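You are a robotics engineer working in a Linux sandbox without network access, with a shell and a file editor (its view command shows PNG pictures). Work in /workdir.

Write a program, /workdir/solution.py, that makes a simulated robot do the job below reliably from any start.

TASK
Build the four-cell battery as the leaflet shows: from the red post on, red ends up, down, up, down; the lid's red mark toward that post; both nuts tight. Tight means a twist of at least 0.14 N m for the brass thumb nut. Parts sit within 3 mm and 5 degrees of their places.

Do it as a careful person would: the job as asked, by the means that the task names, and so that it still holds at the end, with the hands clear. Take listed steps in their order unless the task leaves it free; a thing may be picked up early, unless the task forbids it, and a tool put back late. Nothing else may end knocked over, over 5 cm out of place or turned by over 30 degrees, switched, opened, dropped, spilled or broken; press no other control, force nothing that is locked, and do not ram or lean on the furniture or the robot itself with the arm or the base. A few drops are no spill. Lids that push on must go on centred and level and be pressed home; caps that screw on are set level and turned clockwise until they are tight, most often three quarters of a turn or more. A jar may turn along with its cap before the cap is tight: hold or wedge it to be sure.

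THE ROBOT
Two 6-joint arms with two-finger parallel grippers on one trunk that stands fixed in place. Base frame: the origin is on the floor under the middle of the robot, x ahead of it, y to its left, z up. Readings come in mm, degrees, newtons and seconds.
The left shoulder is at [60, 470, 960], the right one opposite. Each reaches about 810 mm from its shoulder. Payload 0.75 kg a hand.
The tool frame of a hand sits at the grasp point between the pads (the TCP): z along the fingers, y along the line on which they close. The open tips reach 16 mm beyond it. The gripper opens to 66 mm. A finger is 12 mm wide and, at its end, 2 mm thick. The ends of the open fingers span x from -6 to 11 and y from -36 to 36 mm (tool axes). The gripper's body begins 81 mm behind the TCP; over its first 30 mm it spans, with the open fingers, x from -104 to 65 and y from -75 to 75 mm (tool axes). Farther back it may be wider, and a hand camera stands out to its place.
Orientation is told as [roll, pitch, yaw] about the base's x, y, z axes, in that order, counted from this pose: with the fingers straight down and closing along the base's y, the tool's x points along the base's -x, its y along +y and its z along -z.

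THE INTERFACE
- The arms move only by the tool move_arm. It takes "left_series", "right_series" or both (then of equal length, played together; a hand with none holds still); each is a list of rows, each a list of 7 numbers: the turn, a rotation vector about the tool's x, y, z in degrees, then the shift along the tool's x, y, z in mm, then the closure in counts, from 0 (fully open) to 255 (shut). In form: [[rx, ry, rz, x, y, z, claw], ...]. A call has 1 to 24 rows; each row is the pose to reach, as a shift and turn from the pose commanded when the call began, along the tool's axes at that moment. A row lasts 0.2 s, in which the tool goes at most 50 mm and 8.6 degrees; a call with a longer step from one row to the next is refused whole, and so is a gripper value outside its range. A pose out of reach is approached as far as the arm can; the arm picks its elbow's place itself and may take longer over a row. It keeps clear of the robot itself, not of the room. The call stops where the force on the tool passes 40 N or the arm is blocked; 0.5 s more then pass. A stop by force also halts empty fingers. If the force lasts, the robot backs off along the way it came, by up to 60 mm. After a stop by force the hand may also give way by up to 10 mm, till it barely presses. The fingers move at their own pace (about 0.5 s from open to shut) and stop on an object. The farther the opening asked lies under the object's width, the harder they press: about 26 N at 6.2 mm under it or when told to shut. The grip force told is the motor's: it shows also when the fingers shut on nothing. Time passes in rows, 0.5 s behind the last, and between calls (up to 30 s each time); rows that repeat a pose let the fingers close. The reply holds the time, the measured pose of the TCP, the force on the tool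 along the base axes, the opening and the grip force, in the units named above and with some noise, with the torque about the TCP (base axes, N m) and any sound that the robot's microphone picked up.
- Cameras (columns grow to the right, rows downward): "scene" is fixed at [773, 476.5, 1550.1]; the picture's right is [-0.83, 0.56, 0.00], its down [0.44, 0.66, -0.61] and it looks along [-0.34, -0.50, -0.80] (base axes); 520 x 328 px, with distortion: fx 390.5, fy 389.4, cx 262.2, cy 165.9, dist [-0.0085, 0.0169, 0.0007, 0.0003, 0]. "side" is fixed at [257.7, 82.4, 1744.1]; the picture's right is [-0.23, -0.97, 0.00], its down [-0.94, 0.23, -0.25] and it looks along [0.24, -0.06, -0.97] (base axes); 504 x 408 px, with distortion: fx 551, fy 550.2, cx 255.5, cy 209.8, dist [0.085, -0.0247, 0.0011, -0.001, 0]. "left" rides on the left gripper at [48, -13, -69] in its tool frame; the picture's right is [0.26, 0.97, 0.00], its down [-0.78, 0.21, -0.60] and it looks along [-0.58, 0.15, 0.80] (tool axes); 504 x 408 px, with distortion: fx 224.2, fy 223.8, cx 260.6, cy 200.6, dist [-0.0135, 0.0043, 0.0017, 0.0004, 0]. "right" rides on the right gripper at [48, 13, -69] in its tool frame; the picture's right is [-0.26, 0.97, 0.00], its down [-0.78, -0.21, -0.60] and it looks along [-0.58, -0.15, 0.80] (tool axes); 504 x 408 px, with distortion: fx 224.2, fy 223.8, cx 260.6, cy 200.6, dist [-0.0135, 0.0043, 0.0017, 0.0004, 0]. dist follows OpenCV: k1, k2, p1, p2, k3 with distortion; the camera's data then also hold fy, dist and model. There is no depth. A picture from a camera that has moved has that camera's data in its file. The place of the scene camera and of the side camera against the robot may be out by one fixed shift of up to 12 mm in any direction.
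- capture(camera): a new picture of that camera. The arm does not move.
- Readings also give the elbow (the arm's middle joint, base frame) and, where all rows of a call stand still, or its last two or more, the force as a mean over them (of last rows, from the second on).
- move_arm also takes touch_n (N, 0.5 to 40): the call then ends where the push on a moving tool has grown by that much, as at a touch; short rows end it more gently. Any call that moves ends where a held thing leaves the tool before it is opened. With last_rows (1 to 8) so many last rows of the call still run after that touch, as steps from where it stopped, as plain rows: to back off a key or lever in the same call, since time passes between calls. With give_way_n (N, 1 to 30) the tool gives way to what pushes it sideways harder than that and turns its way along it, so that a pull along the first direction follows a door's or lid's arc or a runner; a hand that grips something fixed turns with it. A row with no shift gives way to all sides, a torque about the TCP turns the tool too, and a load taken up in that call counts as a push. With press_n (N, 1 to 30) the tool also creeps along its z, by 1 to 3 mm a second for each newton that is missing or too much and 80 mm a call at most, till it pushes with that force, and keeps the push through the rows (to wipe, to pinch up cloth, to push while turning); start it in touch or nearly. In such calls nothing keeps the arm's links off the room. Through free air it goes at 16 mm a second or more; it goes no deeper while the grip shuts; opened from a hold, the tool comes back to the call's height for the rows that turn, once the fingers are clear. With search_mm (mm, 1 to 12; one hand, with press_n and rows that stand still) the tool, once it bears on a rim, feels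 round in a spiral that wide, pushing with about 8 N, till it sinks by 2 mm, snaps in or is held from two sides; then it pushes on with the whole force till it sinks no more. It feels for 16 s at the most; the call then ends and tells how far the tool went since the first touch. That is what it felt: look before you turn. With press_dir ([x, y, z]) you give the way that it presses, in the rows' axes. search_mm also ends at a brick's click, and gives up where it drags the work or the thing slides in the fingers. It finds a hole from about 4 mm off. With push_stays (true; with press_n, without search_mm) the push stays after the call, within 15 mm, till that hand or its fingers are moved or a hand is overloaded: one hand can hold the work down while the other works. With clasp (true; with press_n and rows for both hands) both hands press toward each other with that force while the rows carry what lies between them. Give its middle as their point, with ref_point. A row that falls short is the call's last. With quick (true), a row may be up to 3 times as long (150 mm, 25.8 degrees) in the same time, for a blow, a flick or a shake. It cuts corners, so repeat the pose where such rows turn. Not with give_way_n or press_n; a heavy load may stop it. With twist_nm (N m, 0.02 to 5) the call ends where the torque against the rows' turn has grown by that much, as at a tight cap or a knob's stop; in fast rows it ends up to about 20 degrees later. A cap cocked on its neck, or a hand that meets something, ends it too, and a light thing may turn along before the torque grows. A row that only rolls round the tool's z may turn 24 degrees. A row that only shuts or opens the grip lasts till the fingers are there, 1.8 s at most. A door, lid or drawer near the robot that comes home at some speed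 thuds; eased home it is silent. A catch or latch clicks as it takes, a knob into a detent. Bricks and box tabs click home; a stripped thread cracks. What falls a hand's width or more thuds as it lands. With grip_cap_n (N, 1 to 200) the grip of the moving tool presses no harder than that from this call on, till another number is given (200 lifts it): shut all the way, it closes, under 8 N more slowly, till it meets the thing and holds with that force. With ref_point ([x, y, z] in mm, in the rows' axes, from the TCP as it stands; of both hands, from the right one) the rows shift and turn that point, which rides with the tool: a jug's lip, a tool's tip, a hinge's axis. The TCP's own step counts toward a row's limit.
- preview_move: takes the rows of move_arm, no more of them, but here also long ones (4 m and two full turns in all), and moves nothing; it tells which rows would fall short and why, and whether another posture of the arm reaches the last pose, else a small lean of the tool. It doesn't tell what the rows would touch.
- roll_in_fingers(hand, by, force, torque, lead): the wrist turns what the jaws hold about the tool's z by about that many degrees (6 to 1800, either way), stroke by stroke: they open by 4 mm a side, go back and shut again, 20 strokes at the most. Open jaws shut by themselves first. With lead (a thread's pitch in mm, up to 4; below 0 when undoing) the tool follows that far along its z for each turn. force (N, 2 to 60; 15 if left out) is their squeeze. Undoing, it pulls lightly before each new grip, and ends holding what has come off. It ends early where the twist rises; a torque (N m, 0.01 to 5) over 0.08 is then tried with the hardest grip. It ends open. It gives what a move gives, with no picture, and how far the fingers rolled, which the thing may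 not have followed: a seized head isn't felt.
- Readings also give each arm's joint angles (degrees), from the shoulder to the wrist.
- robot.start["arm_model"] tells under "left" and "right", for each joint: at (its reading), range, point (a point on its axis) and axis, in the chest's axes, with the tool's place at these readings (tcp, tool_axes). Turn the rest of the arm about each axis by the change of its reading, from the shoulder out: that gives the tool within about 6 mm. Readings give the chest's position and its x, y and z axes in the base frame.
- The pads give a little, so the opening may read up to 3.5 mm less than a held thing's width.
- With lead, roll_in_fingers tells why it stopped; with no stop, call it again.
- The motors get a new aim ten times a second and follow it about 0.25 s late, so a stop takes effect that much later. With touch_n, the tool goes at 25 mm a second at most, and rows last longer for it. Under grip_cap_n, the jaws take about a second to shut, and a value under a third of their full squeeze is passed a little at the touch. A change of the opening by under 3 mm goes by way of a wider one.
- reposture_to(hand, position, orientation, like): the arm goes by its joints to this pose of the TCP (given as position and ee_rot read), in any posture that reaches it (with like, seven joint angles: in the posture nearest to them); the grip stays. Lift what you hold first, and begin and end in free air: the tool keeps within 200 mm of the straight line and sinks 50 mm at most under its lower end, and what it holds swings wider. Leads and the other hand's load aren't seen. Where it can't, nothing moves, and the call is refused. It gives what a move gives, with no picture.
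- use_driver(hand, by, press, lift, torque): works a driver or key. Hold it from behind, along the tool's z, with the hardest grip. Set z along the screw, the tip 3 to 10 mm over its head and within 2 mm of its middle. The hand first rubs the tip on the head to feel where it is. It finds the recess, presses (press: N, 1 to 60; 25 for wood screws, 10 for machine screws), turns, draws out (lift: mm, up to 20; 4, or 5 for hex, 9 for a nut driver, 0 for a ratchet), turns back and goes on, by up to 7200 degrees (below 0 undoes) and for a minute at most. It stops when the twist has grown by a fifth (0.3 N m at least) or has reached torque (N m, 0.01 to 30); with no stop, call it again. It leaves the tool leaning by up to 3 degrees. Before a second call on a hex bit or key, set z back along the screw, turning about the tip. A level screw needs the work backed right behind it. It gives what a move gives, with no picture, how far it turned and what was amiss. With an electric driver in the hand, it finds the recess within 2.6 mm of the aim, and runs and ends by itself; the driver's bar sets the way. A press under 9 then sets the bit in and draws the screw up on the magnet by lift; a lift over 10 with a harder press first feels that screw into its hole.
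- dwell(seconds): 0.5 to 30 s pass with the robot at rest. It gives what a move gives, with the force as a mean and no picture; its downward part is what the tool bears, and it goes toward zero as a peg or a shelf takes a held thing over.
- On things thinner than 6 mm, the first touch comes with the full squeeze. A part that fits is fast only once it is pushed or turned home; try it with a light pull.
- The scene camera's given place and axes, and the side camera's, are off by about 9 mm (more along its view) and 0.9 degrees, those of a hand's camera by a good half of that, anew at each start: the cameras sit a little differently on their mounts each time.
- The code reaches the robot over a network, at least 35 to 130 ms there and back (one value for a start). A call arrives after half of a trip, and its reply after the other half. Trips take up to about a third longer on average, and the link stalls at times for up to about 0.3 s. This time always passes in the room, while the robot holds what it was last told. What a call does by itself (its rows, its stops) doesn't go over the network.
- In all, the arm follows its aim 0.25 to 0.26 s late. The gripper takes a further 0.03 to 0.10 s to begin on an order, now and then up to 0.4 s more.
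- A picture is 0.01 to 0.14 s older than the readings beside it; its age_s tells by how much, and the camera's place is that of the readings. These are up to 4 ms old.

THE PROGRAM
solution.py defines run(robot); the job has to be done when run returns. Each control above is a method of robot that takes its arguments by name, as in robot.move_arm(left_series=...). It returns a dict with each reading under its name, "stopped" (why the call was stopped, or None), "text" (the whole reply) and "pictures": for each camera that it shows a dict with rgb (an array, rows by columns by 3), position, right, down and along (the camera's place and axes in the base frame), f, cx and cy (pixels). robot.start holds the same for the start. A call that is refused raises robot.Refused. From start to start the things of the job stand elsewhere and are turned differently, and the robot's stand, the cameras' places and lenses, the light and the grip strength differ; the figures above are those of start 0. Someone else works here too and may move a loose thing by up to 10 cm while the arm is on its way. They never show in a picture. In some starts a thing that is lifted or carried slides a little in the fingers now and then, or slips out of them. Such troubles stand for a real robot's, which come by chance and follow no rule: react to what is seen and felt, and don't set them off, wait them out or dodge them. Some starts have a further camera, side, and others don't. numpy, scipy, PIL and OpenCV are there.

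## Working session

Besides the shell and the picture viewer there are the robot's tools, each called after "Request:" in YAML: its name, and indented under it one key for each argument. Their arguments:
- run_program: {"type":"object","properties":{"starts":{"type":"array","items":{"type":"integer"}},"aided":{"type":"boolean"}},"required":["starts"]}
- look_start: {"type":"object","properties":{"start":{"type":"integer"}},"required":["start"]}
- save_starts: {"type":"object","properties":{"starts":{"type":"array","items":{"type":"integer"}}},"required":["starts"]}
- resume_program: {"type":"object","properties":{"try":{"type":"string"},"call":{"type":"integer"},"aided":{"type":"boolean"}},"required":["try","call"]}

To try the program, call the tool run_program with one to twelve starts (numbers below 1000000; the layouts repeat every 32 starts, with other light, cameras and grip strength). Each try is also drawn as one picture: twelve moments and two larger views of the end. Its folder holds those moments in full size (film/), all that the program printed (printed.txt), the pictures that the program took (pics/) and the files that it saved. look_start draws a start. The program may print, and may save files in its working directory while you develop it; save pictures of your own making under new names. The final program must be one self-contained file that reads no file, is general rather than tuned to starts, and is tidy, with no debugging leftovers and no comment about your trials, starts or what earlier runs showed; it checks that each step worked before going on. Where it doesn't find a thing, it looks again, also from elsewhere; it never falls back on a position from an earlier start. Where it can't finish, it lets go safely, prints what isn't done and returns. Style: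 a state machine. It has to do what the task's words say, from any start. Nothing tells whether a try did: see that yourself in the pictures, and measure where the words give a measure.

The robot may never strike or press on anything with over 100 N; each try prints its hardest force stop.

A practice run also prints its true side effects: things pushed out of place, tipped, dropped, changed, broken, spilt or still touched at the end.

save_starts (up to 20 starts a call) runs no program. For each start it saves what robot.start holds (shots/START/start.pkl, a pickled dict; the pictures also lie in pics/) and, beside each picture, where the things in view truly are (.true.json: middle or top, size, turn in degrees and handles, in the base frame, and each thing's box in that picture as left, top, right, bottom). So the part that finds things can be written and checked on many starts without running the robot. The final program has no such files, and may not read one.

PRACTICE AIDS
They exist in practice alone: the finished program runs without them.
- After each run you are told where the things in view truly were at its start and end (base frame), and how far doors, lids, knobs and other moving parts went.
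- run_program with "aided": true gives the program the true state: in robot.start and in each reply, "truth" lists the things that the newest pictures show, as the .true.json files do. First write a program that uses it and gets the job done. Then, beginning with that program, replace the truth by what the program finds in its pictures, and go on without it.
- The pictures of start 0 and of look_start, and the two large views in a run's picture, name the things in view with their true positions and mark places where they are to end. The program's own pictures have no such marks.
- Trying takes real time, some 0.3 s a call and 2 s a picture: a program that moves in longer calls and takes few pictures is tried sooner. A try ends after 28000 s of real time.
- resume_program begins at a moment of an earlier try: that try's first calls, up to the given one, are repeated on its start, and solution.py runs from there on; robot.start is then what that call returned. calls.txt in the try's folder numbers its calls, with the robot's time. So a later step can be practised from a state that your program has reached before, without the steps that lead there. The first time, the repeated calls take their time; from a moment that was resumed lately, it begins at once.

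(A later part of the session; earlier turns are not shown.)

```bash
cd /workdir && cat src/g_work.py
```

```text
# ----------------------------------------------------------------------------
# The workplace: what is known of it, and the moves and looks that all steps use.
# ----------------------------------------------------------------------------
class Part:
    """A loose part: it lies at a pose, or an arm holds it with a grip."""

    def __init__(self, kind, T, merit=0.0):
        self.kind, self.lying, self.merit, self.arm, self.grip = kind, T, merit, None, None

    @property
    def T(self):
        return self.arm.T @ inv(self.grip) if self.arm else self.lying

    @T.setter
    def T(self, T):
        self.lying = T
        if self.arm:
            self.grip = inv(T) @ self.arm.T

    @property
    def place(self):
        return self.T[:3, 3]

    @property
    def body(self):
        return self.kind.body.at(self.T)

    def pass_to(self, arm):
        T, self.arm = self.T, arm
        self.T = T

    def like(self, goal):
        """Of the poses that are as good as the goal, the nearest."""
        T = self.T
        if self.kind.round:
            return pose(goal[:3, 3], swing(T[:3, 2], goal[:3, 2]) @ T[:3, :3])
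        return min(goal @ self.kind.turns, key=lambda like: norm(difference(like, T)))


class Workplace:
    def __init__(self, robot):
        self.robot, self.calibration, self.readings = robot, Calibration(), dict(robot.start)
        self.arms = [Arm(robot, side, self.calibration, self.readings) for side in SIDES]
        self.holder, self.parts, self.seated = HOLDER.at(np.eye(4)), [], {}

    def other(self, arm):
        return self.arms[arm is self.arms[0]]

    def shoulder(self, arm):
        return apply(inv(self.calibration.bench()), SHOULDERS[arm.side])

    def nearest(self, place):
        return sorted(self.arms, key=lambda arm: norm(self.shoulder(arm) - place))

    def bodies(self, *without):
        """The scenery, the parts and the hands."""
        return ([body for body in SCENERY + [self.holder] if body not in without]
                + [part.body for part in self.parts if part not in without]
                + [arm.hand().at(arm.T) for arm in self.arms if arm not in without])

    def load(self, arm):
        return [part for part in self.parts if part.arm is arm]

    def router(self, arm):
        held = self.load(arm)
        load = [arm.hand()] + [part.kind.body.at(inv(part.grip)) for part in held]
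        return Router(arm, load, self.bodies(arm, *held))

    def travel(self, arm, T, short=False):
        """Go to a pose by a free way, or stop short of it where the way gets tight."""
        way = self.router(arm).way(arm.q, np.clip(arm.joints(T), JOINT_LOW, JOINT_HIGH))
        if not way:
            raise Trouble(f"the {arm.side} arm has no free way")
        way = way[:-1] if short else way
        arm.follow(paced(arm, way, 40.0 if self.load(arm) else 55.0) or way[-1:])
        if np.abs(way[-1] - arm.q).max() > 4:
            raise Trouble(f"the {arm.side} arm did not get where it should")

    def park(self, arm):
        outward = np.sign(SHOULDERS[arm.side][1])
        rest = inverse(arm.side, pose((330, 300 * outward, 1010), about(2, -30 * outward) @ DOWN))
        if np.abs(rest - arm.q).max() > 5:
            self.travel(arm, arm.tool(rest))

    def withdraw(self, arm):
        """Get the hand out of a tight place, straight back if it is empty and straight up if not."""
        if not self.load(arm):
            arm.open_to(min(arm.opening + 10, FULL_OPENING) if arm.claw == 255 else FULL_OPENING * (1 - arm.claw / 255))
        for _ in range(5):
            if not self.router(arm).free(arm.q):
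                arm.follow(arm.line(raised(arm.T, 20) if self.load(arm) else raised(backed(arm.T, 20), 6), 4.0))

    def picture(self, camera):
        return View(self.robot.capture(camera=camera)["pictures"][camera])

    def seek_bench(self, view):
        """The pose at which the picture has the bench, if it shows it anywhere."""
        hands, best = [arm.hand().at(arm.T) for arm in self.arms], (0.45, None)
        for T in BENCH_PATTERN.sightings(view, ((-240, 240), (-340, 340)), hands, 3):
            T = raised(T, -10)
            fit = view.fit([HOLDER.at(T), BOARD.at(T)], [TABLE.at(T), LEAFLET.at(T)] + hands, T[:3, 3],
                           spread(5, 5, 5, 1.8, 1.8, 2.5))
            if fit.share > best[0] and fit.count > 40:
                best = (fit.share, fit.move @ T)
        return best[1]

    def place_bench(self, camera):
        """Place the bench roughly by this camera as it is told; tells whether its picture shows the bench."""
        view, bench = self.picture(camera), self.calibration.bench()
        view.T = inv(bench) @ view.told
        T = self.seek_bench(view)
        if T is not None:
            self.calibration.state[Calibration.BENCH] = [*(bench @ T)[:3, 3], heading((bench @ T)[:3, 0])]
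        return T is not None

    def look(self, arm, afresh=False):
        """A picture from this hand, with its camera placed by the holder and the board."""
        view, q, marks = self.picture(arm.side), arm.q, [self.holder, BOARD]
        self.calibration.forget_play(arm.side)
        view.T = self.calibration.camera(arm.side, q)
        fit = self.calibration.observe(view, lambda state: self.calibration.camera(arm.side, q, state), marks,
                                       self.bodies(*marks), arm.T[:3, 3], guess=self.seek_bench(view) if afresh else None)
        view.share, view.hands = fit.share, [arm.hand().at(arm.T) for arm in self.arms]
        return view

    def learn_mount(self, arm, view):
        """Place the camera on its hand by the finger tips that it sees."""
        backdrop = Body([box("table", (-900, 900), (-900, 900), (100, 110))])
        self.calibration.observe(copy.copy(view), lambda state: self.calibration.mount(arm.side, state),
                                 [arm.hand()], [backdrop], PINCH, least=0.25)

    def loose(self, kind=None):
        return [part for part in self.parts
                if kind in (None, part.kind) and not part.arm and part not in self.seated.values()]

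    def note(self, view):
        """Bring the loose parts up to date: drop those that the picture refutes, and add those that it shows."""
        finds = self.loose()
        self.parts = [part for part in self.parts if part not in finds]
        fixed = self.bodies(*self.arms)
        for part in list(finds):
            others = fixed + [other.body for other in finds if other is not part]
            merit = appraise(part.kind, part.T, [view], others, spread(4, 4, 3, 4, 4, 4))[0]
            if merit is not None and merit < LEAST_MERIT[part.kind] - 0.45 and norm(part.place - view.eye) < 330:
                finds.remove(part)
        hiders = [body for body in fixed if body not in (TABLE, BOARD, CHOCKS)] + view.hands
        for kind in {seat.kind for seat in SEATS if seat not in self.seated}:
            for T in PATTERNS[kind].sightings(view, PARTS_AREA, hiders, 8 if kind.round else 5):
                T = settled(kind, T[:3, :3], T[:3, 3], view.eye)
                merit, T = appraise(kind, T, [view], fixed, lying_doubt(T[:3, 3], view.eye, 6))
                if merit is not None and merit > LEAST_MERIT[kind]:
                    finds.append(Part(kind, levelled(kind, T, view.eye), merit + 40 / norm(T[:3, 3] - view.eye)))
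        for part in sorted(finds, key=lambda part: (part.kind is NUT, -part.merit)):
            if not any(overlap(part.body, body) for body in [FRAME] + [other.body for other in self.loose()]):
                self.parts.append(part)

    def successor(self, part):
        """The loose part that has taken this one's place in the list, or else this one, put back."""
        for other in self.loose(part.kind):
            if overlap(part.body, other.body):
                return other
        self.parts.append(part)
        return part

    def examine(self, part, views, seat):
        """Settle how a loose part lies, on the ground or over its seat; tells whether the pictures show it."""
        kind, others, best = part.kind, self.bodies(part, *self.arms), (LEAST_MERIT[part.kind] - 0.15, None)
        guesses = [(part.T, 5, 0.0)]
        if overlap(part.body, FRAME):
            guesses += [(part.like(self.holder.T @ raised(seat.T, h)), 3, 0.0) for h in (0, seat.rest, *seat.catches)]
        elif kind is NUT:
            guesses = nut_guesses(part.place, views[0].eye, others)
        for T, tilt, handicap in guesses:
            merit, T = appraise(kind, T, views, others, lying_doubt(T[:3, 3], views[0].eye, tilt))
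            if merit is not None and merit - handicap > best[0]:
                best = (merit - handicap, levelled(kind, T, views[-1].eye))
        if best[1] is not None:
            part.T = best[1]
        return best[1] is not None

    def refind(self, part):
        """Find a part that may have slid or swung in the fingers."""
        arm, view, others = part.arm, self.look(part.arm), self.bodies(part)
        pinch, closing, best = apply(arm.T, PINCH), arm.T[:3, 1], (12, part.T)
        for swung in (0, 12, -12, 25, -25, 45, -45):
            T = turn(swung * closing, pinch) @ part.T
            fit = fitted(part.kind, T, view, others, spread(4, 4, 4, 5, 5, 5))[0]
            if fit.share > 0.35 and fit.count * fit.share > best[0]:
                best = (fit.count * fit.share, fit.move @ T)
        part.T = best[1]

    def refit(self, part, view, covariance, least=0.35):
        """Correct the part's pose from a picture; gives the fit if the picture bears it out."""
        fit = fitted(part.kind, part.T, view, self.bodies(part), covariance)[0]
        if fit.share > least:
            part.T = fit.move @ part.T
            return fit
        return None

    def refit_holder(self, view):
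        """The holder has some play in its frame, and takes along what is seated on it."""
        play = spread(0.5, 0.5, 0.01, 0.01, 0.01, 0.25)
        pack = [self.holder] + [part.body for part in self.seated.values()]
        fit = view.fit(pack, self.bodies(self.holder, *self.seated.values()), np.zeros(3), play, np.eye(4))
        if fit.share > 0.4:
            for thing in [self.holder, *self.seated.values()]:
                thing.T = fit.move @ thing.T

    def measure(self, part, arms):
        """Find the part against the holder in pictures from these hands; tells whether they show it."""
        covariance, seen = spread(2, 2, 2, 3, 3, 3), False
        for arm in arms:
            view = self.look(arm)
            self.refit_holder(view)
            fit = self.refit(part, view, covariance)
            if fit:
                covariance, seen = fit.covariance + view.covariance + spread(*[0.15] * 6), True
        return seen

    def watch(self, arm, points, distance, elevation, aside=0.0, later=(), margin=24.0):
        """Bring the hand's camera to where it sees these points; tells whether there is such a place.

        The wish is to look from the shoulder's direction, turned aside by so many degrees.
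        """
        azimuth = heading(self.shoulder(arm) - points.mean(0)) + aside
        bodies, hand = self.bodies(arm) + list(later), arm.hand()
        obstacles, cluster, lens = Cluster(bodies), Cluster([hand]), View(self.robot.start["pictures"][arm.side])
        router, options = self.router(arm), []
        for cost, tool in vantages(arm, points.mean(0), distance, elevation, azimuth):
            if cost >= (options[-1][0] if len(options) == 5 else 20.0):
                break
            if cluster.clearance(tool, obstacles, margin) >= margin:
                lens.T = tool @ self.calibration.mount(arm.side)
                uv = lens.project(points)
                depth = lens.trace([hand.at(tool)] + bodies, uv)[0]
                seen = (lens.within(uv, 12) & (depth > norm(points - lens.eye, axis=1) - 8)).mean()
                if seen > 0.3:
                    options = sorted(options + [(cost + 12 * (1 - seen), tool)], key=lambda option: option[0])[:5]
        for _, tool in options:
            if router.way(arm.q, arm.joints(tool)):
                self.travel(arm, tool)
                return True
        return False
```

```bash
cd /workdir && cat src/i_hands.py
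```

```text
# ----------------------------------------------------------------------------
# Handling: taking a part, passing it on, and setting it into its seat.
# ----------------------------------------------------------------------------
def holding(arm, kind):
    return -3.5 < arm.opening - kind.width < 1.5


def close_on(arm, part):
    """Shut the fingers and check that they have the part's width between them."""
    arm.open_to(0, grip_cap_n=200)
    if not holding(arm, part.kind):
        raise Trouble(f"the fingers closed to {arm.opening} mm, not on the {part.kind.name}")
    part.pass_to(arm)


def approach(work, arm, part, grip, gap=TAKE_GAP):
    """Bring the open fingers round the part, looking at it on the way."""
    arm.open_to(part.kind.width + gap)
    work.travel(arm, backed(part.T @ grip))
    doubt = spread(2, 2, 2, 2, 2, 2) if part.arm else spread(3, 3, 1.3, 1.5, 1.5, 2)
    for distance in (22.0, 0.0):
        if not work.refit(part, work.look(arm), doubt):
            raise Trouble(f"the {part.kind.name} is not where it was seen")
        arm.glide(backed(part.T @ grip, distance), within=1.2)
        doubt = doubt / 4


def pick(work, arm, part, tool):
    approach(work, arm, part, inv(part.T) @ tool)
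    close_on(arm, part)
    arm.glide(raised(arm.T, 25), within=4)
    work.measure(part, [arm])


def let_go(arm, part, gap):
    """Open the fingers and draw them off the part."""
    tool = arm.T
    if part.arm is arm:
        part.pass_to(None)
    arm.open_to(part.kind.width + gap)
    arm.glide(tool, within=1.5)
    arm.glide(backed(tool, 20), 4.0)
    arm.glide(backed(tool), 8.0)


def hand_over(work, part, held_out, taken):
    giver, taker = part.arm, work.other(part.arm)
    work.park(taker)
    work.travel(giver, held_out)
    work.measure(part, [giver])
    approach(work, taker, part, taken)
    close_on(taker, part)
    let_go(giver, part, LEAVE_GAP)
    work.park(giver)
    work.measure(part, [taker])


def lay_down(work, part, course):
    """Lay the held part on a free spot from which its course is good."""
    arm, tool = part.arm, course.resting(part.arm, part.grip)[1]
    if tool is None:
        raise Trouble(f"there is no place to lay the {part.kind.name} down")
    spot = tool @ inv(part.grip)
    work.park(work.other(arm))
    work.travel(arm, raised(tool, 25))
    work.measure(part, [arm])
    arm.glide(raised(spot, 6) @ part.grip, 4.0, within=2.0)
    for _ in range(4):
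        if part.place[2] > spot[2, 3] + 0.5:
            arm.follow(arm.line(raised(spot, -1.5) @ part.grip, 1.75), free=False, sinking=True)
    let_go(arm, part, TAKE_GAP)


def rub(part, middle, radius):
    """Bear lightly on what the part has caught on, and weave about this pose so that it drops in."""
    arm, beat = part.arm, np.arange(1, 17)
    swell = radius * np.minimum(1, np.minimum(beat, 16 - beat) / 2)
    across, along, twist = (swell * np.sin(2 * np.pi * beat / period + radius * 5) for period in (5.6, 9.0, 7.0))
    twist *= 0 if part.kind.round else 0.5
    outward = arm.outward
    tools = [motion(np.r_[a * np.cross(Z, outward) + b * outward, c * Z], middle[:3, 3]) @ middle @ part.grip
             for a, b, c in zip(across, along, twist)]
    arm.follow(arm.joints(np.array(tools)), free=False, push=arm.give(part.place, -(0.5 + radius / 3) * Z))


def lower(part, goal, rest):
    """Lower the part to this height over the goal; tells whether it got there."""
    arm, radii, lowest = part.arm, [1.0, 1.5, 1.2, 2.0, 1.5, 2.5], rest + 0.8

    def height():
        return part.place[2] - goal[2, 3]

    for _ in range(20):
        before = height()
        wanted = max(lowest, before - 6.0)
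        arm.follow(arm.line(raised(goal, wanted) @ part.grip, 1.75), free=False, sinking=True)
        if height() < rest + 2.5 or before - 1.5 < height() < 6:
            return True
        if wanted == lowest > rest - 3:
            lowest -= 2.0
        elif height() > before - 1.5:
            if not radii:
                break
            rub(part, raised(goal, height() - 2.0), radii.pop(0))
    return False


def insert(work, part, seat, leave):
    """Set the held part into its seat; gives the arms whose cameras see it there."""
    arm, watcher = part.arm, work.other(part.arm)
    tool = leave.best(arm, part.grip)[1]
    if tool is None:
        raise Trouble(f"the {part.kind.name} cannot be set in as it is held")
    target, entry = tool @ inv(part.grip), seat.catches[0]
    work.park(watcher)
    work.travel(arm, raised(tool, entry + 12), short=True)
    watcher.open_to(FULL_OPENING)
    corners = apply(raised(target, entry), part.kind.body.points[::9])
    sideways = heading(arm.outward) + 90 * np.sign(arm.outward[1]) - heading(work.shoulder(watcher))
    later = [arm.hand().at(raised(tool, height)) for height in (0, entry)] + [arm.hand().at(backed(tool))]
    eyes = [arm, watcher] if work.watch(watcher, corners, 140, 35, sideways, later) else [arm]
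    for _ in range(3):
        for above in (8.0, 4.5):
            if not work.measure(part, eyes):
                raise Trouble(f"the {part.kind.name} is not in the hand as it should be")
            goal = work.holder.T @ target
            arm.glide(raised(goal, entry + above) @ part.grip, 4.0, within=2.0)
        if lower(part, goal, seat.rest):
            return eyes
        arm.glide(raised(arm.T, max(3.0, entry + 4 - part.place[2] + goal[2, 3])), 2.0)
    raise Trouble(f"the {seat.name} does not go in")


NUT_PITCH, NUT_SQUEEZE, BEARING_TWIST, TEST_TWIST = 0.8, 27.0, 0.12, 0.17


class Stroke:
    """The longest turn that a hand can give a nut about its post, from one azimuth down to another."""

    LONGEST, STEP, GAP = 180, 5, 10.0

    def __init__(self, arms, place, obstacles):
        obstacles, azimuths = Cluster(obstacles), np.arange(0, 360, self.STEP)
        best = -np.inf
        for arm, lean, side in itertools.product(arms, np.arange(0, 61, 2.5), (90, -90)):
            grip = pose(1.0 * Z, about(0, -lean) @ about(2, side) @ DOWN) @ pose(0.5 * Z - PINCH)
            tools = pose(place, about(2, azimuths)) @ grip
            q = arm.joints(tools)
            strains = strain(q)
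            good = (strains < 1.3) & (q[:, 2] > 50) & (np.abs(q - np.roll(q, 1, 0)).max(1) < 25)
            if good.sum() * self.STEP <= best:
                continue
            hand = hand_cluster(arm.side, NUT.width + self.GAP)
            good[good] = [hand.clearance(T, obstacles, 3) >= 2 for T in tools[good]]
            for low in np.flatnonzero(good):
                count = np.argmin(np.r_[np.roll(good, -low)[:self.LONGEST // self.STEP + 1], False])
                length = self.STEP * (count - 1)
                merit = length * (1 - 0.3 * np.roll(strains, -low)[:count].mean()) - 0.1 * lean
                if merit > max(best, 15):
                    best, self.arm, self.grip, self.low, self.high = merit, arm, grip, azimuths[low], azimuths[low] + length
        if best < 0:
            raise Trouble("no hand can turn the nut")
        self.place = place

    def tool(self, azimuth):
        return pose(self.place, about(2, azimuth)) @ self.grip

    def azimuth(self):
        middle = (self.low + self.high) / 2
        return middle + wrap(heading(self.arm.T[:3, 1]) - heading(self.tool(middle)[:3, 1]))

    def path(self, goal, step):
        start = self.azimuth()
        return self.tool(np.linspace(start, goal, int(abs(goal - start) / step) + 2)[1:])

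    def regrip(self):
        """Open, go back to the beginning of the stroke, and shut again."""
        arm = self.arm
        arm.open_to(NUT.width + self.GAP)
        arm.follow(arm.joints(self.path(self.high, 7.0)))
        if norm(difference(arm.T, self.tool(self.high))[:3]) > 1.6:
            arm.glide(self.tool(self.high), within=1.5)
        arm.open_to(0, grip_cap_n=NUT_SQUEEZE)
        if not holding(arm, NUT):
            raise Trouble(f"the fingers closed to {arm.opening} mm, not on the nut")

    def turn(self, degrees, step, **options):
        """Turn clockwise, within the stroke; gives how far, and whether the twist has stopped the hand."""
        arm, start = self.arm, self.azimuth()
        level = (arm.T @ inv(self.grip))[2, 3] - self.place[2]
        try:
            arm.follow(arm.joints(raised(self.path(max(self.low, start - degrees), step), level)), free=False,
                       push=arm.give(self.place, -1.2 * Z), **options)
        except Trouble:
            if "torque" not in (arm.readings["stopped"] or ""):
                raise
        return start - self.azimuth(), bool(arm.readings["stopped"])

    def run_down(self, most):
        """Spin the nut down by about so much at the most; gives how far, and whether it has come to bear."""
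        total, stopped = 0.0, False
        while total < most and not stopped:
            self.regrip()
            turned, stopped = self.turn(self.LONGEST, 7.0, twist_nm=BEARING_TWIST)
            if turned < 10 and not stopped:
                raise Trouble("the hand does not turn")
            total += turned
            self.place[2] = max(self.place[2] - NUT_PITCH * turned / 360, NUT_SEAT)
        return total, stopped

    def tighten(self):
        """Twist the nut by turns until the pads slip and to test it; tells whether it has stood two tests running."""
        passed = 0
        for _ in range(8):
            self.regrip()
            self.turn(35, 3.5)
            self.regrip()
            turned, stopped = self.turn(40, 3.5, twist_nm=TEST_TWIST)
            passed = passed + 1 if stopped and turned < 24 else 0
            if passed == 2:
                return True
        return False
```

```bash
cd /workdir && cat src/j_job.py; cat dev/z0.py
```

```text
# ----------------------------------------------------------------------------
# The job: each state does a step, checks it, and names the state that follows.
# ----------------------------------------------------------------------------
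ZONES = [((-125, 60), (80, 300)), ((-125, 60), (-300, -80)), ((-125, -20), (-110, 110)), ((0, 150), (-350, -200)),
         ((30, 60), (-130, 130)), ((-125, -10), (-350, -170)), ((-125, -10), (150, 320))]
ASIDES = (0, 50, -50, 25, -25, 90, -90)


def patch(x, y, z=5.0):
    return np.array([(a, b, z) for a in np.linspace(*x, 4) for b in np.linspace(*y, 5)])


class Job:
    MOST_TROUBLES, MOST_REGRASPS, MOST_CLEARINGS, MOST_SCREWINGS = 12, 6, 4, 9

    def __init__(self, robot):
        self.work = Workplace(robot)
        self.calibrated, self.tight, self.faults = set(), set(), []
        self.part = self.course = self.screwing = None
        self.troubles = self.surveys = self.passings = self.jams = self.regrasps = self.clearings = self.screwings = 0

    def run(self):
        state = self.find_bench
        while state:
            try:
                state = state()
            except (Trouble, self.work.robot.Refused, np.linalg.LinAlgError) as trouble:
                print(f"{state.__name__}: {trouble}")
                self.troubles += 1
                following = self.recover if self.troubles <= self.MOST_TROUBLES else self.give_up
                state = {self.give_up: self.clear, self.clear: self.report}.get(state, following)

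    @property
    def seat(self):
        """The first seat that is still empty."""
        return next((seat for seat in SEATS if seat not in self.work.seated), None)

    @property
    def aside(self):
        """After each trouble, things are looked at from another side."""
        return ASIDES[self.troubles % len(ASIDES)]

    def seat_for(self, kind):
        return next(seat for seat in SEATS if seat.kind is kind and seat not in self.work.seated)

    def pack_before(self, seat):
        """The parts that are still to go in before this seat's turn comes."""
        return [early.kind.body.at(self.work.holder.T @ early.T)
                for early in SEATS[SEATS.index(self.seat):SEATS.index(seat)]]

    def shut_in(self):
        """A loose part that no hand would get at once the pack has grown beside it, if there is one."""
        work, holder = self.work, Cluster([HOLDER])
        wanted = {seat.kind for seat in SEATS if seat not in work.seated} - {self.seat.kind}
        for part in work.loose() if self.clearings < self.MOST_CLEARINGS else []:
            if part.kind in wanted and part.kind.cluster.clearance(part.T, holder, 50) < 50:
                later = work.bodies(part, *work.arms) + self.pack_before(self.seat_for(part.kind))
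                site = Site(part.kind, part.T, later, TAKE_GAP, 25, 1.0)
                if not any(cost < 3.5 for arm in work.arms for cost, _, _ in ranked(arm, [site], 1)):
                    self.clearings += 1
                    return part
        return None

    def all_found(self):
        wanted = [seat.kind for seat in SEATS]
        return all(sum(part.kind is kind for part in self.work.parts) >= wanted.count(kind) for kind in wanted)

    def miss(self, part, seat):
        return difference(part.like(self.work.holder.T @ seat.T), part.T)

    def sitting(self, part, seat):
        """Whether the part is in its seat; for a nut, whether it is on its post."""
        miss = self.miss(part, seat)
        if part.kind is NUT:
            return norm(miss[:2]) < 3.5 and -3 < miss[2] < 8.5 and norm(miss[3:]) < 15
        return norm(miss[:3]) < 2.5 and norm(miss[3:]) < 4

    def find_bench(self):
        """Find the bench roughly: in the fixed cameras, again with the hands out of their way, then from the hands."""
        work = self.work
        fixed = [camera for camera in ("scene", "side") if camera in work.robot.start["pictures"]]
        found = not self.troubles % 2 and any(work.place_bench(camera) for camera in fixed)
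        for arm in work.arms:
            work.park(arm)
        found = found or any(work.place_bench(camera) for camera in reversed(fixed))
        for arm in work.arms:
            if not found and work.watch(arm, patch((-90, 90), (-150, 150)), 340, 60, self.aside, margin=110.0):
                found = work.place_bench(arm.side)
                work.park(arm)
        if not found:
            raise Trouble("the cell holder is not to be seen")
        return self.calibrate

    def calibrate(self):
        """Each hand looks at the holder and at its own finger tips."""
        work, holder = self.work, patch((-22, 22), (-78, 78))
        for arm in [arm for arm in work.arms if arm not in self.calibrated]:
            arm.open_to(FULL_OPENING)
            work.watch(arm, holder, 240, 60, self.aside, margin=60.0)
            view = work.look(arm, afresh=True)
            if view.share < 0.4:
                raise Trouble(f"the {arm.side} hand does not see the holder")
            work.learn_mount(arm, view)
            for opening, aside in ((30, -35), (FULL_OPENING, 35)):
                arm.open_to(opening)
                work.watch(arm, holder, 165, 48, aside)
                view = work.look(arm)
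                work.learn_mount(arm, view)
            work.note(view)
            work.park(arm)
            self.calibrated.add(arm)
        return self.survey

    def survey(self):
        """Look over the bench, zone by zone, until every part is accounted for."""
        work, aside = self.work, ASIDES[self.surveys % len(ASIDES)]
        self.surveys += 1
        for count, points in enumerate(patch(*zone) for zone in ZONES):
            if count >= 2 and self.all_found():
                break
            arm = work.nearest(points.mean(0))[0] if abs(points[:, 1].mean()) > 50 else work.arms[self.surveys % 2]
            work.park(work.other(arm))
            arm.open_to(FULL_OPENING)
            if work.watch(arm, points, 195, 55, aside):
                work.note(work.look(arm))
        if not work.loose(self.seat.kind):
            raise Trouble(f"no loose {self.seat.kind.name} is to be seen")
        return self.inspect

    def inspect(self):
        """Look closely at the part that is next, or at one that must be got out of the way of the pack first."""
        work, views = self.work, []
        part = self.shut_in() or min(work.loose(self.seat.kind), key=lambda part: norm(part.place - self.seat.T[:3, 3]))
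        seat = self.seat_for(part.kind)
        points, small = apply(part.T, part.kind.body.points[::7]), part.kind is NUT
        for arm, aside in itertools.product(work.nearest(part.place), (-40, 40) if small else (0,)):
            if len(views) < 1 + small:
                work.park(work.other(arm))
                arm.open_to(FULL_OPENING)
                if work.watch(arm, points, 120 if small else 160, 45 if small else 55, aside + self.aside):
                    views.append(work.look(arm))
                    work.note(views[-1])
        self.part = part = work.successor(part)
        if not (views and work.examine(part, views, seat)):
            work.parts.remove(part)
            raise Trouble(f"the {part.kind.name} is not where it was seen")
        return self.book if self.sitting(part, seat) else self.take

    def take(self):
        """Plan the part's course and take it up; in a tight spot the finger tips may graze the ground."""
        work, part, seat = self.work, self.part, self.seat_for(self.part.kind)
        obstacles = work.bodies(part, *work.arms)
        later = obstacles + self.pack_before(seat)
        leave = Site(part.kind, work.holder.T @ seat.T, later, LEAVE_GAP, seat.catches[0] + 12, 1.0)
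        self.course, self.passings, self.jams = Course(work.arms, leave, later), 0, 0
        plan = self.course.start if seat is self.seat else self.course.start_to_rest
        for least in (0.3, -1.0, -2.5):
            start = plan(Site(part.kind, part.T, obstacles, TAKE_GAP, 25, least))
            if start:
                work.park(work.other(start[0]))
                pick(work, start[0], part, start[1])
                return self.carry
        raise Trouble(f"no hand can take the {part.kind.name} as it lies")

    def carry(self):
        """Pass the part from hand to hand until it is held so that it can go in."""
        if self.part.kind is not self.seat.kind or self.jams >= 2:
            return self.regrasp
        cost, passing = self.course.onward(self.part.arm, self.part.grip, 2)
        if cost == np.inf or (passing and self.passings >= 5):
            return self.regrasp
        if passing:
            self.passings += 1
            hand_over(self.work, self.part, *passing)
            return self.carry
        return self.set_in

    def regrasp(self):
        lay_down(self.work, self.part, self.course)
        self.regrasps += 1
        return self.inspect if self.regrasps < self.MOST_REGRASPS else self.give_up

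    def set_in(self):
        work, seat, part = self.work, self.seat, self.part
        self.jams += 1
        eyes = insert(work, part, seat, self.course.leave)
        let_go(part.arm, part, LEAVE_GAP)
        part.T = part.like(work.holder.T @ raised(seat.T, seat.rest))
        if not (work.measure(part, eyes) and self.sitting(part, seat)):
            raise Trouble(f"the {seat.name} is not seen in its seat")
        return self.book

    def book(self):
        """The part is seen in its seat."""
        seat, part = self.seat, self.part
        part.T = part.like(self.work.holder.T @ raised(seat.T, np.clip(self.miss(part, seat)[2], 0, seat.rest)))
        self.work.seated[seat] = part
        self.troubles = self.regrasps = 0
        return self.proceed

    def proceed(self):
        self.screwing = next((seat for seat in reversed(self.work.seated)
                              if seat.kind is NUT and seat not in self.tight), None)
        if self.screwing:
            return self.screw_down if self.screwings < self.MOST_SCREWINGS else self.give_up
        if self.seat:
            return self.inspect if self.all_found() else self.survey
        return self.review

    def screw_down(self):
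        """Run a nut down its post and tighten it. If it has moved, the other nut is to be tried again."""
        work, seat = self.work, self.screwing
        self.screwings += 1
        nut = work.seated[seat]
        stroke = Stroke(work.arms, nut.place.copy(), work.bodies(nut, *work.arms))
        work.park(work.other(stroke.arm))
        for _ in range(5):
            nut.T = pose(nut.place, about(2, stroke.high))
            approach(work, stroke.arm, nut, stroke.grip, stroke.GAP)
            stroke.place = nut.place.copy()
            turned, bearing = stroke.run_down(1200)
            tight = bearing and stroke.tighten()
            nut.T = pose(stroke.place)
            let_go(stroke.arm, nut, stroke.GAP)
            if turned > 360:
                self.tight.clear()
            if not (work.measure(nut, [stroke.arm]) and self.sitting(nut, seat)):
                break
            if tight and self.miss(nut, seat)[2] < 2.0:
                self.tight.add(seat)
                return self.proceed
        raise Trouble(f"the {seat.name} is not seen to be tight")

    def review(self):
        """Look the whole pack over from both sides."""
        work, doubtful = self.work, set(SEATS)
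        for arm, aside in itertools.product(work.arms, (25, -20)):
            if doubtful:
                work.park(work.other(arm))
                arm.open_to(FULL_OPENING)
                work.watch(arm, patch((-17, -17), (-70, 70), 50.0), 170, 25,
                           aside * np.sign(SHOULDERS[arm.side][1]))
                view = work.look(arm)
                work.refit_holder(view)
                for seat in list(doubtful):
                    part = copy.copy(work.seated[seat])
                    merit, part.T = appraise(part.kind, part.T, [view], work.bodies(work.seated[seat], *work.arms),
                                             spread(2, 2, 2, 2, 2, 2))
                    if merit is not None and merit > 0.7 * LEAST_MERIT[part.kind] and self.sitting(part, seat):
                        doubtful.remove(seat)
        self.faults = [f"the {seat.name} is not seen to sit right" for seat in SEATS if seat in doubtful]
        return self.clear

    def recover(self):
        """Get the hands free, see what they hold, and go on from there."""
        work = self.work
        for part in [part for part in work.parts if part.arm and part.arm.opening < part.kind.width - 6]:
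            part.pass_to(None)
            if not overlap(part.body, FRAME):
                work.parts.remove(part)
        if self.screwing:
            del work.seated[self.screwing]
            self.screwing = None
        for arm in sorted(work.arms, key=lambda arm: len(work.load(arm))):
            work.withdraw(arm)
            if not work.load(arm):
                work.park(arm)
        if len(self.calibrated) < 2:
            return self.calibrate if self.calibrated else self.find_bench
        if self.part in work.parts and self.part.arm:
            work.refind(self.part)
            return self.carry
        return self.proceed

    def give_up(self):
        if self.part and self.part.arm and holding(self.part.arm, self.part.kind):
            self.work.withdraw(self.part.arm)
            lay_down(self.work, self.part, self.course)
        return self.clear

    def clear(self):
        for arm in self.work.arms:
            self.work.withdraw(arm)
            self.work.park(arm)
        return self.report

    def report(self):
        faults = ([f"the {seat.name} is not in place" for seat in SEATS if seat not in self.work.seated]
                  + [f"the {seat.name} is not tight" for seat in SEATS if seat.kind is NUT and seat not in self.tight]
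                  + self.faults)
        print("Not done: " + "; ".join(faults) + "." if faults else "The battery is built and both nuts are tight.")


def run(robot):
    Job(robot).run()
import io as _io
TRACE=[];CPS={}
def f1(v): return '['+' '.join(f'{x:.1f}' for x in v)+']'
def f0(v): return '['+' '.join(f'{x:.0f}' for x in v)+']'
def desc(p): return f'{p.kind.name[0]}{f0(p.place)}t{angle(p.T[:3,2],Z):.0f}y{heading(p.T[:3,2] if p.kind.round else p.T[:3,0]):.0f}m{p.merit:.2f}'
def _globs(robot):
    G={'robot':robot}
    for k in (CELL,SPACER,LID,NUT): G[k.name]=k
    for s in SEATS: G['seat '+s.name]=s
    for n in 'TABLE BOARD CHOCKS LEAFLET TRANSMITTER FRAME'.split(): G[n]=globals()[n]
    for n in 'Job Workplace Arm Calibration Part Body Solid Course Site Cluster'.split(): G[n]=globals()[n]
    return G
def freeze(job):
    G={id(v):k for k,v in _globs(job.work.robot).items()}
    class P(_pickle.Pickler):
        def persistent_id(s,o): return G.get(id(o))
    r=job.work.readings;pics=r.pop('pictures',None);tr=r.pop('truth',None);course=job.course;job.course=None
    lens={k:{a:b for a,b in p.items() if a!='rgb'} for k,p in job.work.robot.start['pictures'].items()}
    f=_io.BytesIO();P(f).dump((job,lens,CHANCE.bit_generator.state));job.course=course
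    return f.getvalue()
def thaw(robot,data):
    G=_globs(robot)
    class U(_pickle.Unpickler):
        def persistent_load(s,k): return G[k]
    job,lens,CHANCE.bit_generator.state=U(_io.BytesIO(data)).load()
    robot.start['pictures']={k:dict(p,rgb=np.zeros((408,504,3),np.uint8)) for k,p in lens.items()}
    return job
def ncall(robot): return getattr(robot,'n',None) or len(robot.log)-1
def spy():
    g=globals()
    def state(name):
        old=getattr(Job,name)
        def new(self):
            R=self.work.robot
            print(f'\n#{name} c{ncall(R)} t{self.work.readings["time"]:.0f}',self.seat.name if self.seat and name in('inspect',) else '',end=' ')
            if name in('inspect','screw_down','review','survey'):
                try: CPS[ncall(R)]=(name,freeze(self))
                except Exception as e: print('nofreeze',repr(e)[:80],end=' ')
            t=_time.process_time()
            try: return old(self)
            except Trouble:
                print(f'\n!!c{ncall(R)}',end=' ');raise
            finally:
                if _time.process_time()-t>25: print(f'(cpu {_time.process_time()-t:.0f})',end=' ')
                if name=='survey': print(*[desc(p) for p in self.work.loose()],end=' ')
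                if name=='inspect' and self.part: print('->',desc(self.part),end=' ')
                if name=='book': print('holder',f1(difference(np.eye(4),self.work.holder.T)[[0,1,5]]),end='')
        new.__name__=name;setattr(Job,name,new)
    for n in 'find_bench calibrate survey inspect take carry regrasp set_in book screw_down review recover give_up clear report'.split(): state(n)
    fo=Arm.follow;l0=lower;r0=Workplace.refit;k0=Workplace.look;s0=Job.sitting;t0=Stroke.turn;p0=pick;w0=Workplace.watch;i0=Stroke.__init__
    def follow(self,path,free=True,push=0.,**o):
        fo(self,path,free,push,**o)
        if TRACE:
            part,goal=TRACE;d=difference(goal,part.T);want=self.tool(path[-1])@inv(part.grip)
            print('','RUB' if np.any(push) else f'{want[2,3]-goal[2,3]:.0f}',f1(d[:3]),end='')
    def refit(self,part,view,cov,least=.35):
        T=part.T;fit=r0(self,part,view,cov,least);d=difference(T,part.T)
        print(f'f{fit.share:.2f}/{norm(d[:3]):.1f}mm{norm(d[3:]):.0f}d' if fit else 'fNO',end=' ');return fit
    def look(self,arm,afresh=False):
        v=k0(self,arm,afresh);print(f'{arm.side[0].upper()}{ncall(self.robot)}:{v.share:.2f}',end=' ');return v
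    def lower_(part,goal,end):
        TRACE[:]=[part,goal];print('\n  LOWER',f1(difference(goal,part.T)),lean(part.arm.T),part.arm.side,f'q{part.arm.q[2]:.0f}',end='')
        try: return l0(part,goal,end)
        finally: TRACE[:]=[];print('\n  ',end='')
    def sitting(self,part,seat):
        r=s0(self,part,seat)
        if r or overlap(part.body,FRAME): print('sit' if r else 'NOSIT',f1(self.miss(part,seat)),end=' ')
        return r
    def turn_(self,deg,step,**o):
        r=t0(self,deg,step,**o);print(f'{r[0]:.0f}'+('S' if r[1] else ''),end=' ');return r
    def pick_(work,arm,part,tool):
        print('pick',arm.side,lean(tool),f'q{arm.joints(tool)[2]:.0f}',end=' ');p0(work,arm,part,tool)
    def watch(self,*a,**k):
        r=w0(self,*a,**k)
        if not r: print('NOWATCH',end=' ')
        return r
    def sinit(self,*a):
        i0(self,*a);print(f'stroke {self.arm.side} {self.high-self.low} {angle(-self.grip[:3,2],Z):.0f}',end=' ')
    Arm.follow=follow;Workplace.refit=refit;Workplace.look=look;g['lower']=lower_;Job.sitting=sitting;Stroke.turn=turn_;g['pick']=pick_;Workplace.watch=watch;Stroke.__init__=sinit
def main(robot):
    spy()
    try:
        if 'CP' in globals():
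            job=thaw(robot,CP[1]);first=getattr(job,CP[0]);fb=Job.find_bench
            def once(self): Job.find_bench=fb;return first
            Job.find_bench=once;job.run()
        else: job=Job(robot);job.run()
    finally:
        if not hasattr(robot,'n'): _pickle.dump(CPS,open('cps.pkl','wb'))
```

```bash
cd /workdir && ls runs | tail -20; cat dev/k1.py dev/k2.py dev/k3.py dev/lib.py dev/rp.py dev/p2.py dev/dump.py dev/ed.py dev/recorder.py dev/build.py
```

```text
030_start20
030_start21
030_start22
030_start28
030_start3
030_start31
030_start8
031_start0
031_start11
031_start12
031_start16
031_start20
031_start21
031_start22
031_start28
031_start3
031_start30
031_start31
031_start8
032_start8
from lib import *
import collections
def Q(r,h): return inverse(h,pose(r[h+'_position'],rpy(r[h+'_ee_rot'])))
for f in sorted(glob.glob(f'/workdir/runs/{sys.argv[1]}*/log.pkl')):
    L=pickle.load(open(f,'rb'));c=0
    for n,(name,kw,r) in enumerate(L):
        for k,v in r.items():
            if ' ' in k and not any(a in k for a in('joint angles','chest','allow a turn','mean force')):
                c+=1
                if c<3: h=k.split()[0];print(f.split('/')[3][4:],n,k[:22],len(kw.get(h+'_series',[])),str(v)[:170],Q(r,h).round(0) if h in SIDES else '',np.round(r.get(h+'_position',0)))
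    if c: print('   total',c)
from rp import *
for a in sys.argv[1:]:
    run,n=a.split(':');n=int(n);R,job=until(run,n);W=job.work;kw=R.log[n][1];arm=W.arms['right_series' in kw];r=R.log[n][2]
    pr(a,arm.side,'n',R.n,'tcp',arm.T[:3,3].round(),lib.lean(arm.T),'q',arm.q.round(),'aim-q',(arm.aim-arm.q).round(1),'F',r[arm.side+'_force'],'M',r[arm.side+'_wrist_torque'],'\n    ',closest(W,arm))
    pr('     pins in tool',[apply(inv(arm.T),(0,y,PIN_TOP)).round() .tolist() for y in POSTS],'op',arm.opening,'F tool',(arm.T[:3,:3].T@r[arm.side+'_force']).round())
"""k3.py RUN:n[:x,y,z,size] ...: the picture of call n, cropped about a bench point, with model edges"""
from rp import *
ims=[];labels=[];k0=Workplace.look;last={}
def look(self,arm,afresh=False):
    v=k0(self,arm,afresh);last['v']=v;last['n']=self.robot.n;return v
Workplace.look=look
for a in sys.argv[1:]:
    p=a.split(':');R,job=until(p[0],int(p[1]));v=last['v'];W=job.work
    c=list(map(float,p[2].split(','))) if len(p)>2 else None
    s=float(os.environ.get('W',600))/(c[3] if c else 504)
    tg=[b for b in W.bodies(*W.arms) if any(x.edges for x in b.solids)]
    if os.environ.get('CH'):
        for x in CHOCKS.solids: x.edges=True
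        tg=[CHOCKS]
    e=None if os.environ.get('RAW') else v.edges(tg,[b for b in W.bodies() if b not in tg and not any(b.solids is t.solids for t in tg)])
    ims.append(overlay(v,e,s=s,crop=(v.project(np.array(c[:3])),c[3],c[3]*.75) if c else None));labels.append(f'{p[0][4:]} {last["n"]}')
mont(ims,'/workdir/pics/a.png',min(int(os.environ.get('C',2)),len(ims)),1,labels)
import sys,glob,pickle,json,time,os
sys.path.insert(0,'/workdir/dev')
from mont import mont
for f in sorted(glob.glob('/workdir/src/*.py')):
    exec(compile(open(f).read(),f,'exec'))
np.set_printoptions(precision=2,suppress=True,linewidth=170)
def overlay(view,edges=None,s=2,gamma=.7,crop=None,reach=2.0):
    im=cv2.resize((255*(view.rgb/255)**gamma).astype(np.uint8)[...,::-1],None,fx=s,fy=s,interpolation=cv2.INTER_CUBIC)
    for e in (edges if isinstance(edges,list) else [edges]):
      if e is not None and len(e):
        o,q=view.match(e,reach)
        for (u,v),oo,qq in zip(e.uv,o,q):
            cv2.circle(im,(int((u+.5)*s*16-8),int((v+.5)*s*16-8)),12 if s>1.2 else 7,(0,255,0) if abs(oo)<1 and qq>.2 else (255,0,255),-1,cv2.LINE_AA,4)
    if crop is not None:
        c,w,h=crop;x0=int(np.clip(c[0]-w/2,0,view.size[0]-w));y0=int(np.clip(c[1]-h/2,0,view.size[1]-h))
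        im=im[int(y0*s):int((y0+h)*s),int(x0*s):int((x0+w)*s)]
    return im
def render(view,bodies):
    u,v=np.meshgrid(np.arange(view.size[0]),np.arange(view.size[1]))
    d,c,o=view.trace(bodies,np.c_[u.ravel(),v.ravel()].astype(float))
    return c.reshape(view.size[1],view.size[0],3).astype(np.uint8)[...,::-1].copy()
def oldpics(run):
    return [e for e in pickle.load(open(f'/workdir/runs/{run}/log.pkl','rb')) if e['kind']=='pic']
def rpy(r): return Rotation.from_euler('xyz',r,degrees=True).as_matrix()@DOWN
def loadpic(f):
    p=json.load(open(f[:-4]+'.json'));p['rgb']=cv2.imread(f)[...,::-1].copy();return p
def runpics(run,cam):
    return [loadpic(f) for f in sorted(glob.glob(f'/workdir/runs/{run}/pics/*_{cam}.png'))]
"""replay helpers from checkpoints"""
from replay import *
import lib,builtins;pr=builtins.print
for f in ('recorder','z0'): exec(open(f'/workdir/dev/{f}.py').read(),lib.__dict__)
def at(run,n,quiet=True,back=0):
    """job as it is when call n has returned (runs on until the next call)"""
    R=Replay(run);C=pickle.load(open(R.dir+'/cps.pkl','rb'));ks=sorted(k for k in C if k<n-back)
    if quiet: lib.print=lambda *a,**k:None
    if ks:
        k=ks[-1]
        for e in R.log[1:k+1]:
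            for c in (e[2].get('pictures') or {}): R.used[c]+=1
        R.n=k;job=lib.thaw(R,C[k][1]);st=getattr(job,C[k][0])
    else: job=Job(R);st=job.find_bench
    R.log=R.log[:n+1];fb=Job.find_bench
    def once(self): Job.find_bench=fb;return st
    Job.find_bench=once
    return R,job
def until(run,n):
    R,job=at(run,n)
    try: job.run()
    except End: pass
    return R,job
def names(W):
    N={id(b):n for n,b in dict(table=TABLE,board=BOARD,chocks=CHOCKS,leaflet=LEAFLET,tx=TRANSMITTER,holder=W.holder).items()}
    return N
def closest(W,arm,k=4):
    out=[];mine=[('hand',arm.hand().at(arm.T))]+[('held',p.body) for p in W.load(arm)]
    obs=[(n,b) for n,b in dict(table=TABLE,board=BOARD,chocks=CHOCKS,leaflet=LEAFLET,tx=TRANSMITTER,holder=W.holder,other=W.other(arm).hand().at(W.other(arm).T)).items()]+[(p.kind.name+str(p.place.round()),p.body) for p in W.parts if p.arm is not arm]
    for n,b in mine:
        for i,s in enumerate(b.solids):
            A=Cluster([Body([s]).at(b.T)])
            for m,o in obs:
                if A.clearance(np.eye(4),Cluster([o]),15)<15:
                    for j,t in enumerate(o.solids): out.append((round(float(A.clearance(np.eye(4),Cluster([Body([t]).at(o.T)]),15)),1),f'{n}{i}',f'{m}:{j}'))
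    return sorted(out)[:k]
from layouts import *
import lib
only=os.environ.get('K');out=[]
def fpick(W,arm,part,tool):
    part.arm,part.grip=arm,inv(part.T)@tool;out.append(arm.side[0]+f'{angle(-tool[:3,2],Z):.0f}q{arm.joints(tool)[2]:.0f}')
def fhand(W,part,held,taken): part.arm=W.other(part.arm);part.grip=taken;out.append('>'+part.arm.side[0])
def flay(W,part,course):
    c,T=course.resting(part.arm,part.grip)
    if T is None: raise Trouble('NOREST')
    part.lying=T@inv(part.grip);part.arm=None;out.append(f'rest{c:.0f}{part.place[:2].round()}')
lib.pick,lib.hand_over,lib.lay_down=fpick,fhand,flay;Workplace.park=lambda *a:None
for s in map(int,sys.argv[1:]):
    H,P=layout(s);J=Job(Fake(s));W=J.work;W.calibration.state[:3]=H;W.parts=[Part(k,T) for k,T in P];print('start',s,H[:2],end=' ')
    for _ in range(20):
        if not J.seat: break
        t=time.time();seat=J.seat;out.clear()
        J.part=part=J.shut_in() or min(W.loose(seat.kind),key=lambda p:norm(p.place-seat.T[:3,3]))
        st=J.set_in
        if not only or part.kind.name[0] in only:
            try:
                st=J.take
                while st not in (J.set_in,J.inspect): st=st()
                if st==J.set_in: c,T=J.course.leave.best(part.arm,part.grip);out.append(f'{c:.1f} {angle(-T[:3,2],Z):.0f}q{part.arm.joints(T)[2]:.0f}')
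            except Trouble as e: out.append(str(e).upper());st=J.set_in
            print(f'| {part.kind.name[0]}',*out,f'{time.time()-t:.0f}s',end=' ',flush=True)
        part.arm=None
        if st==J.set_in and part.kind is seat.kind: part.T=seat.T;W.seated[seat]=part
    print()
from lib import *
L=pickle.load(open(sorted(glob.glob(f'runs/{sys.argv[1]}') or glob.glob(f'runs/{sys.argv[1]}*'))[0]+'/log.pkl','rb'))
for n in range(int(sys.argv[2]),min(len(L),int(sys.argv[3]))):
    name,kw,r=L[n]
    if name!='move_arm': print(n,name,kw);continue
    h='left' if 'left_series' in kw else 'right';rows=np.array(kw[h+'_series'])
    print(n,h[0],len(rows),'t',r['time'],'last',rows[-1].round(1).tolist(),'P',r[h+'_position'],'F',r[h+'_force'],'op',r[h+'_opening'],r[h+'_gripper_force'],r['stopped'] or '')
def sub(f,a,b,n=1):
    f='/workdir/src/'+f if '/' not in f else f
    s=open(f).read();assert s.count(a)>=1,(f,a);open(f,'w').write(s.replace(a,b) if n==0 else s.replace(a,b,n))
def between(f,a,b,new):
    f='/workdir/src/'+f if '/' not in f else f
    s=open(f).read();i=s.index(a);j=s.index(b,i) if b else len(s);open(f,'w').write(s[:i]+new+s[j:])
import pickle as _pickle, time as _time
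np.set_printoptions(precision=2,suppress=True,linewidth=170)
class Recorder:
    def __init__(s,robot):
        s.robot=robot;s.start=robot.start;s.Refused=robot.Refused;s.log=[('start',{},s.strip(robot.start))]
    def strip(s,r):
        r=dict(r);r.pop('text',None)
        if r.get('pictures'): r['pictures']={k:{a:b for a,b in p.items() if a!='rgb'} for k,p in r['pictures'].items()}
        return r
    def __getattr__(s,name):
        if name=='n': raise AttributeError(name)
        def call(**kw):
            r=getattr(s.robot,name)(**kw);s.log.append((name,kw,s.strip(r)));return r
        return call
    def save(s): _pickle.dump(s.log,open('log.pkl','wb'))
def truth_parts(start):
    T=start['truth'];H=np.array([t for t in T if t['name']=='cell holder'][0]['centre']);H[2]=758.8
    P=[]
    for t in T:
        c=np.array(t['centre'])-H
        if t['name']=='teal cell': P.append(Part(CELL,pose(c,about(0,90))))
        if t['name']=='white spacer': P.append(Part(SPACER,pose(c,about(2,t['yaw']+90)@about(1,-t['tilt']))))
        if t['name']=='grey contact lid': P.append(Part(LID,pose((c[0],c[1],0),about(2,t['yaw']+90))))
        if t['name']=='brass thumb nut': P.append(Part(NUT,pose(c+2*Z)))
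    return H,P
def lean(T): return f'{angle(-T[:3,2],Z):.0f}@{heading(-T[:3,2]):.0f}'
def run(robot):
    import traceback
    import sys
    R=Recorder(robot);t=_time.process_time();out=sys.stdout;sys.stdout=open('out.txt','w',buffering=1)
    try: main(R)
    except Exception: print(traceback.format_exc()[-900:]);print(traceback.format_exc()[-200:],file=out)
    finally:
        sys.stdout=out;R.save();T=open('out.txt').read();print('calls',len(R.log)-1,'cpu',round(_time.process_time()-t),'troubles',T.count('!!'),T[-110:].split('#')[-1])
import sys,glob
s=''.join(open(f).read() for f in sorted(glob.glob('/workdir/src/*.py'))).rstrip()+'\n'
if len(sys.argv)>1:
    s+='\n\n'+open('/workdir/dev/recorder.py').read()+''.join(open(f).read() for f in sys.argv[1:])
open('/workdir/solution.py','w').write(s)
```

```bash
cd /workdir && cut -c1-420 runs/031_start16/out.txt | tail -42
```

```text
#inspect c550 t1346 nut on the black post L553:0.90 L555:0.84 -> n[-122 -8 -4]t180y172m1.56 
#take c555 t1364  pick left 10@128 q61 L558:0.88 f0.52/1.6mm0d L561:0.90 f0.64/0.3mm0d L565:0.91 f0.61/2.5mm1d 
#carry c565 t1391  L567:0.63 f0.76/0.7mm0d R570:0.26 f0.70/3.1mm1d R573:0.50 f0.76/0.2mm0d R584:0.49 f0.91/1.5mm1d 
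#carry c584 t1426  
#set_in c584 t1426  R589:0.54 f0.87/0.4mm0d L590:0.64 f0.68/0.1mm0d R593:0.54 f0.75/0.3mm1d L594:0.74 f0.42/0.3mm0d 
  LOWER [-0.8 -0.0 17.8 -0.1 -0.1 0.1] 69@-97 right q80 12 [-0.7 0.1 13.2] 7 [0.1 -0.9 7.5] 6 [0.1 -1.4 4.8]
  R603:0.73 f0.49/0.8mm1d L604:0.70 f0.57/1.1mm1d sit [0.1 -0.7 4.9 -0.3 0.6 -0.0] 
#book c604 t1460  holder [-1.3 0.4 0.2]
#screw_down c604 t1460  stroke right 115 45 R609:0.60 f0.53/0.8mm0d R611:0.61 f0.49/0.2mm0d 114 114 115 114 114 115 114 115 115 114 114 R672:0.63 f0.61/0.4mm0d sit [0.5 -0.1 2.1 -0.4 -0.0 -0.0] R675:0.64 f0.46/0.5mm0d R677:0.60 f0.51/0.4mm0d 114 114 114 114 114 114 114 114 114 17S 34 2S 34 
!!c747 screw_down: the right arm was stopped: stopped in row 4 (right hand): the held thing left the tool; the commanded pose is now the measured one

#recover c747 t1826  
#screw_down c750 t1836  stroke left 110 30 L753:0.45 f0.57/0.4mm0d L758:0.45 f0.63/0.2mm0d 1S 33 39 33 38 33 1S 34 8S L816:0.47 f0.56/0.6mm1d sit [0.2 -0.0 -0.2 -0.0 0.7 -0.0] 
#inspect c816 t1942 nut on the black post R820:0.34 R823:0.55 sit [1.5 0.0 0.1 -0.3 -0.8 0.0] -> n[1 -61 92]t1y159m1.56 
#book c823 t1964  holder [-1.1 0.2 0.2]
#screw_down c823 t1964  stroke right 115 45 R827:0.53 f0.46/1.2mm0d R829:0.67 f0.54/0.3mm0d 19S 33 39 34 4S 34 
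!!c866 screw_down: the right arm was stopped: stopped in row 4 (right hand): the held thing left the tool; the commanded pose is now the measured one

#recover c866 t2040  
#inspect c869 t2050 nut on the black post R872:0.33 R875:0.44 sit [1.0 -0.8 0.4 -2.1 0.4 -0.0] -> n[0 -62 93]t2y80m1.56 
#book c875 t2067  holder [-1.1 0.2 0.2]
#screw_down c875 t2067  stroke right 115 45 R879:0.63 f0.54/1.4mm0d R885:0.64 f0.51/0.3mm0d 1S 33 1S 34 
!!c913 screw_down: the right arm was stopped: stopped in row 4 (right hand): the held thing left the tool; the commanded pose is now the measured one

#recover c913 t2130  
#inspect c916 t2140 nut on the black post R919:0.32 R922:0.44 sit [1.1 -0.8 0.5 -0.9 0.1 -0.0] -> n[0 -62 93]t1y86m1.56 
#book c922 t2158  holder [-1.1 0.2 0.2]
#screw_down c922 t2158  stroke right 115 45 R926:0.53 f0.53/1.5mm0d R928:0.74 f0.50/0.4mm0d 114 2S 
!!c941 screw_down: the right arm was stopped: stopped in row 4 (right hand): the held thing left the tool; the commanded pose is now the measured one

#recover c941 t2199  
#inspect c944 t2209 nut on the black post R947:0.33 R950:0.53 sit [1.4 -0.7 -0.1 -1.4 0.2 -0.0] -> n[1 -61 92]t1y83m1.56 
#book c950 t2226  holder [-1.1 0.2 0.2]
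#screw_down c950 t2226  stroke right 115 45 R954:0.51 f0.51/1.4mm0d R957:0.59 f0.50/0.3mm0d 2S 34 39 33 29S 
!!c986 screw_down: the right arm was stopped: stopped in row 5 (right hand): the held thing left the tool; the commanded pose is now the measured one

#recover c986 t2293  
#inspect c989 t2303 nut on the black post R992:0.30 R995:0.55 sit [1.8 -0.9 0.3 -1.4 0.5 -0.0] -> n[1 -62 92]t2y70m1.56 
#book c995 t2321  holder [-1.1 0.2 0.2]
#give_up c995 t2321  
#clear c995 t2321  
#report c997 t2329  Not done: the nut on the black post is not tight.
```

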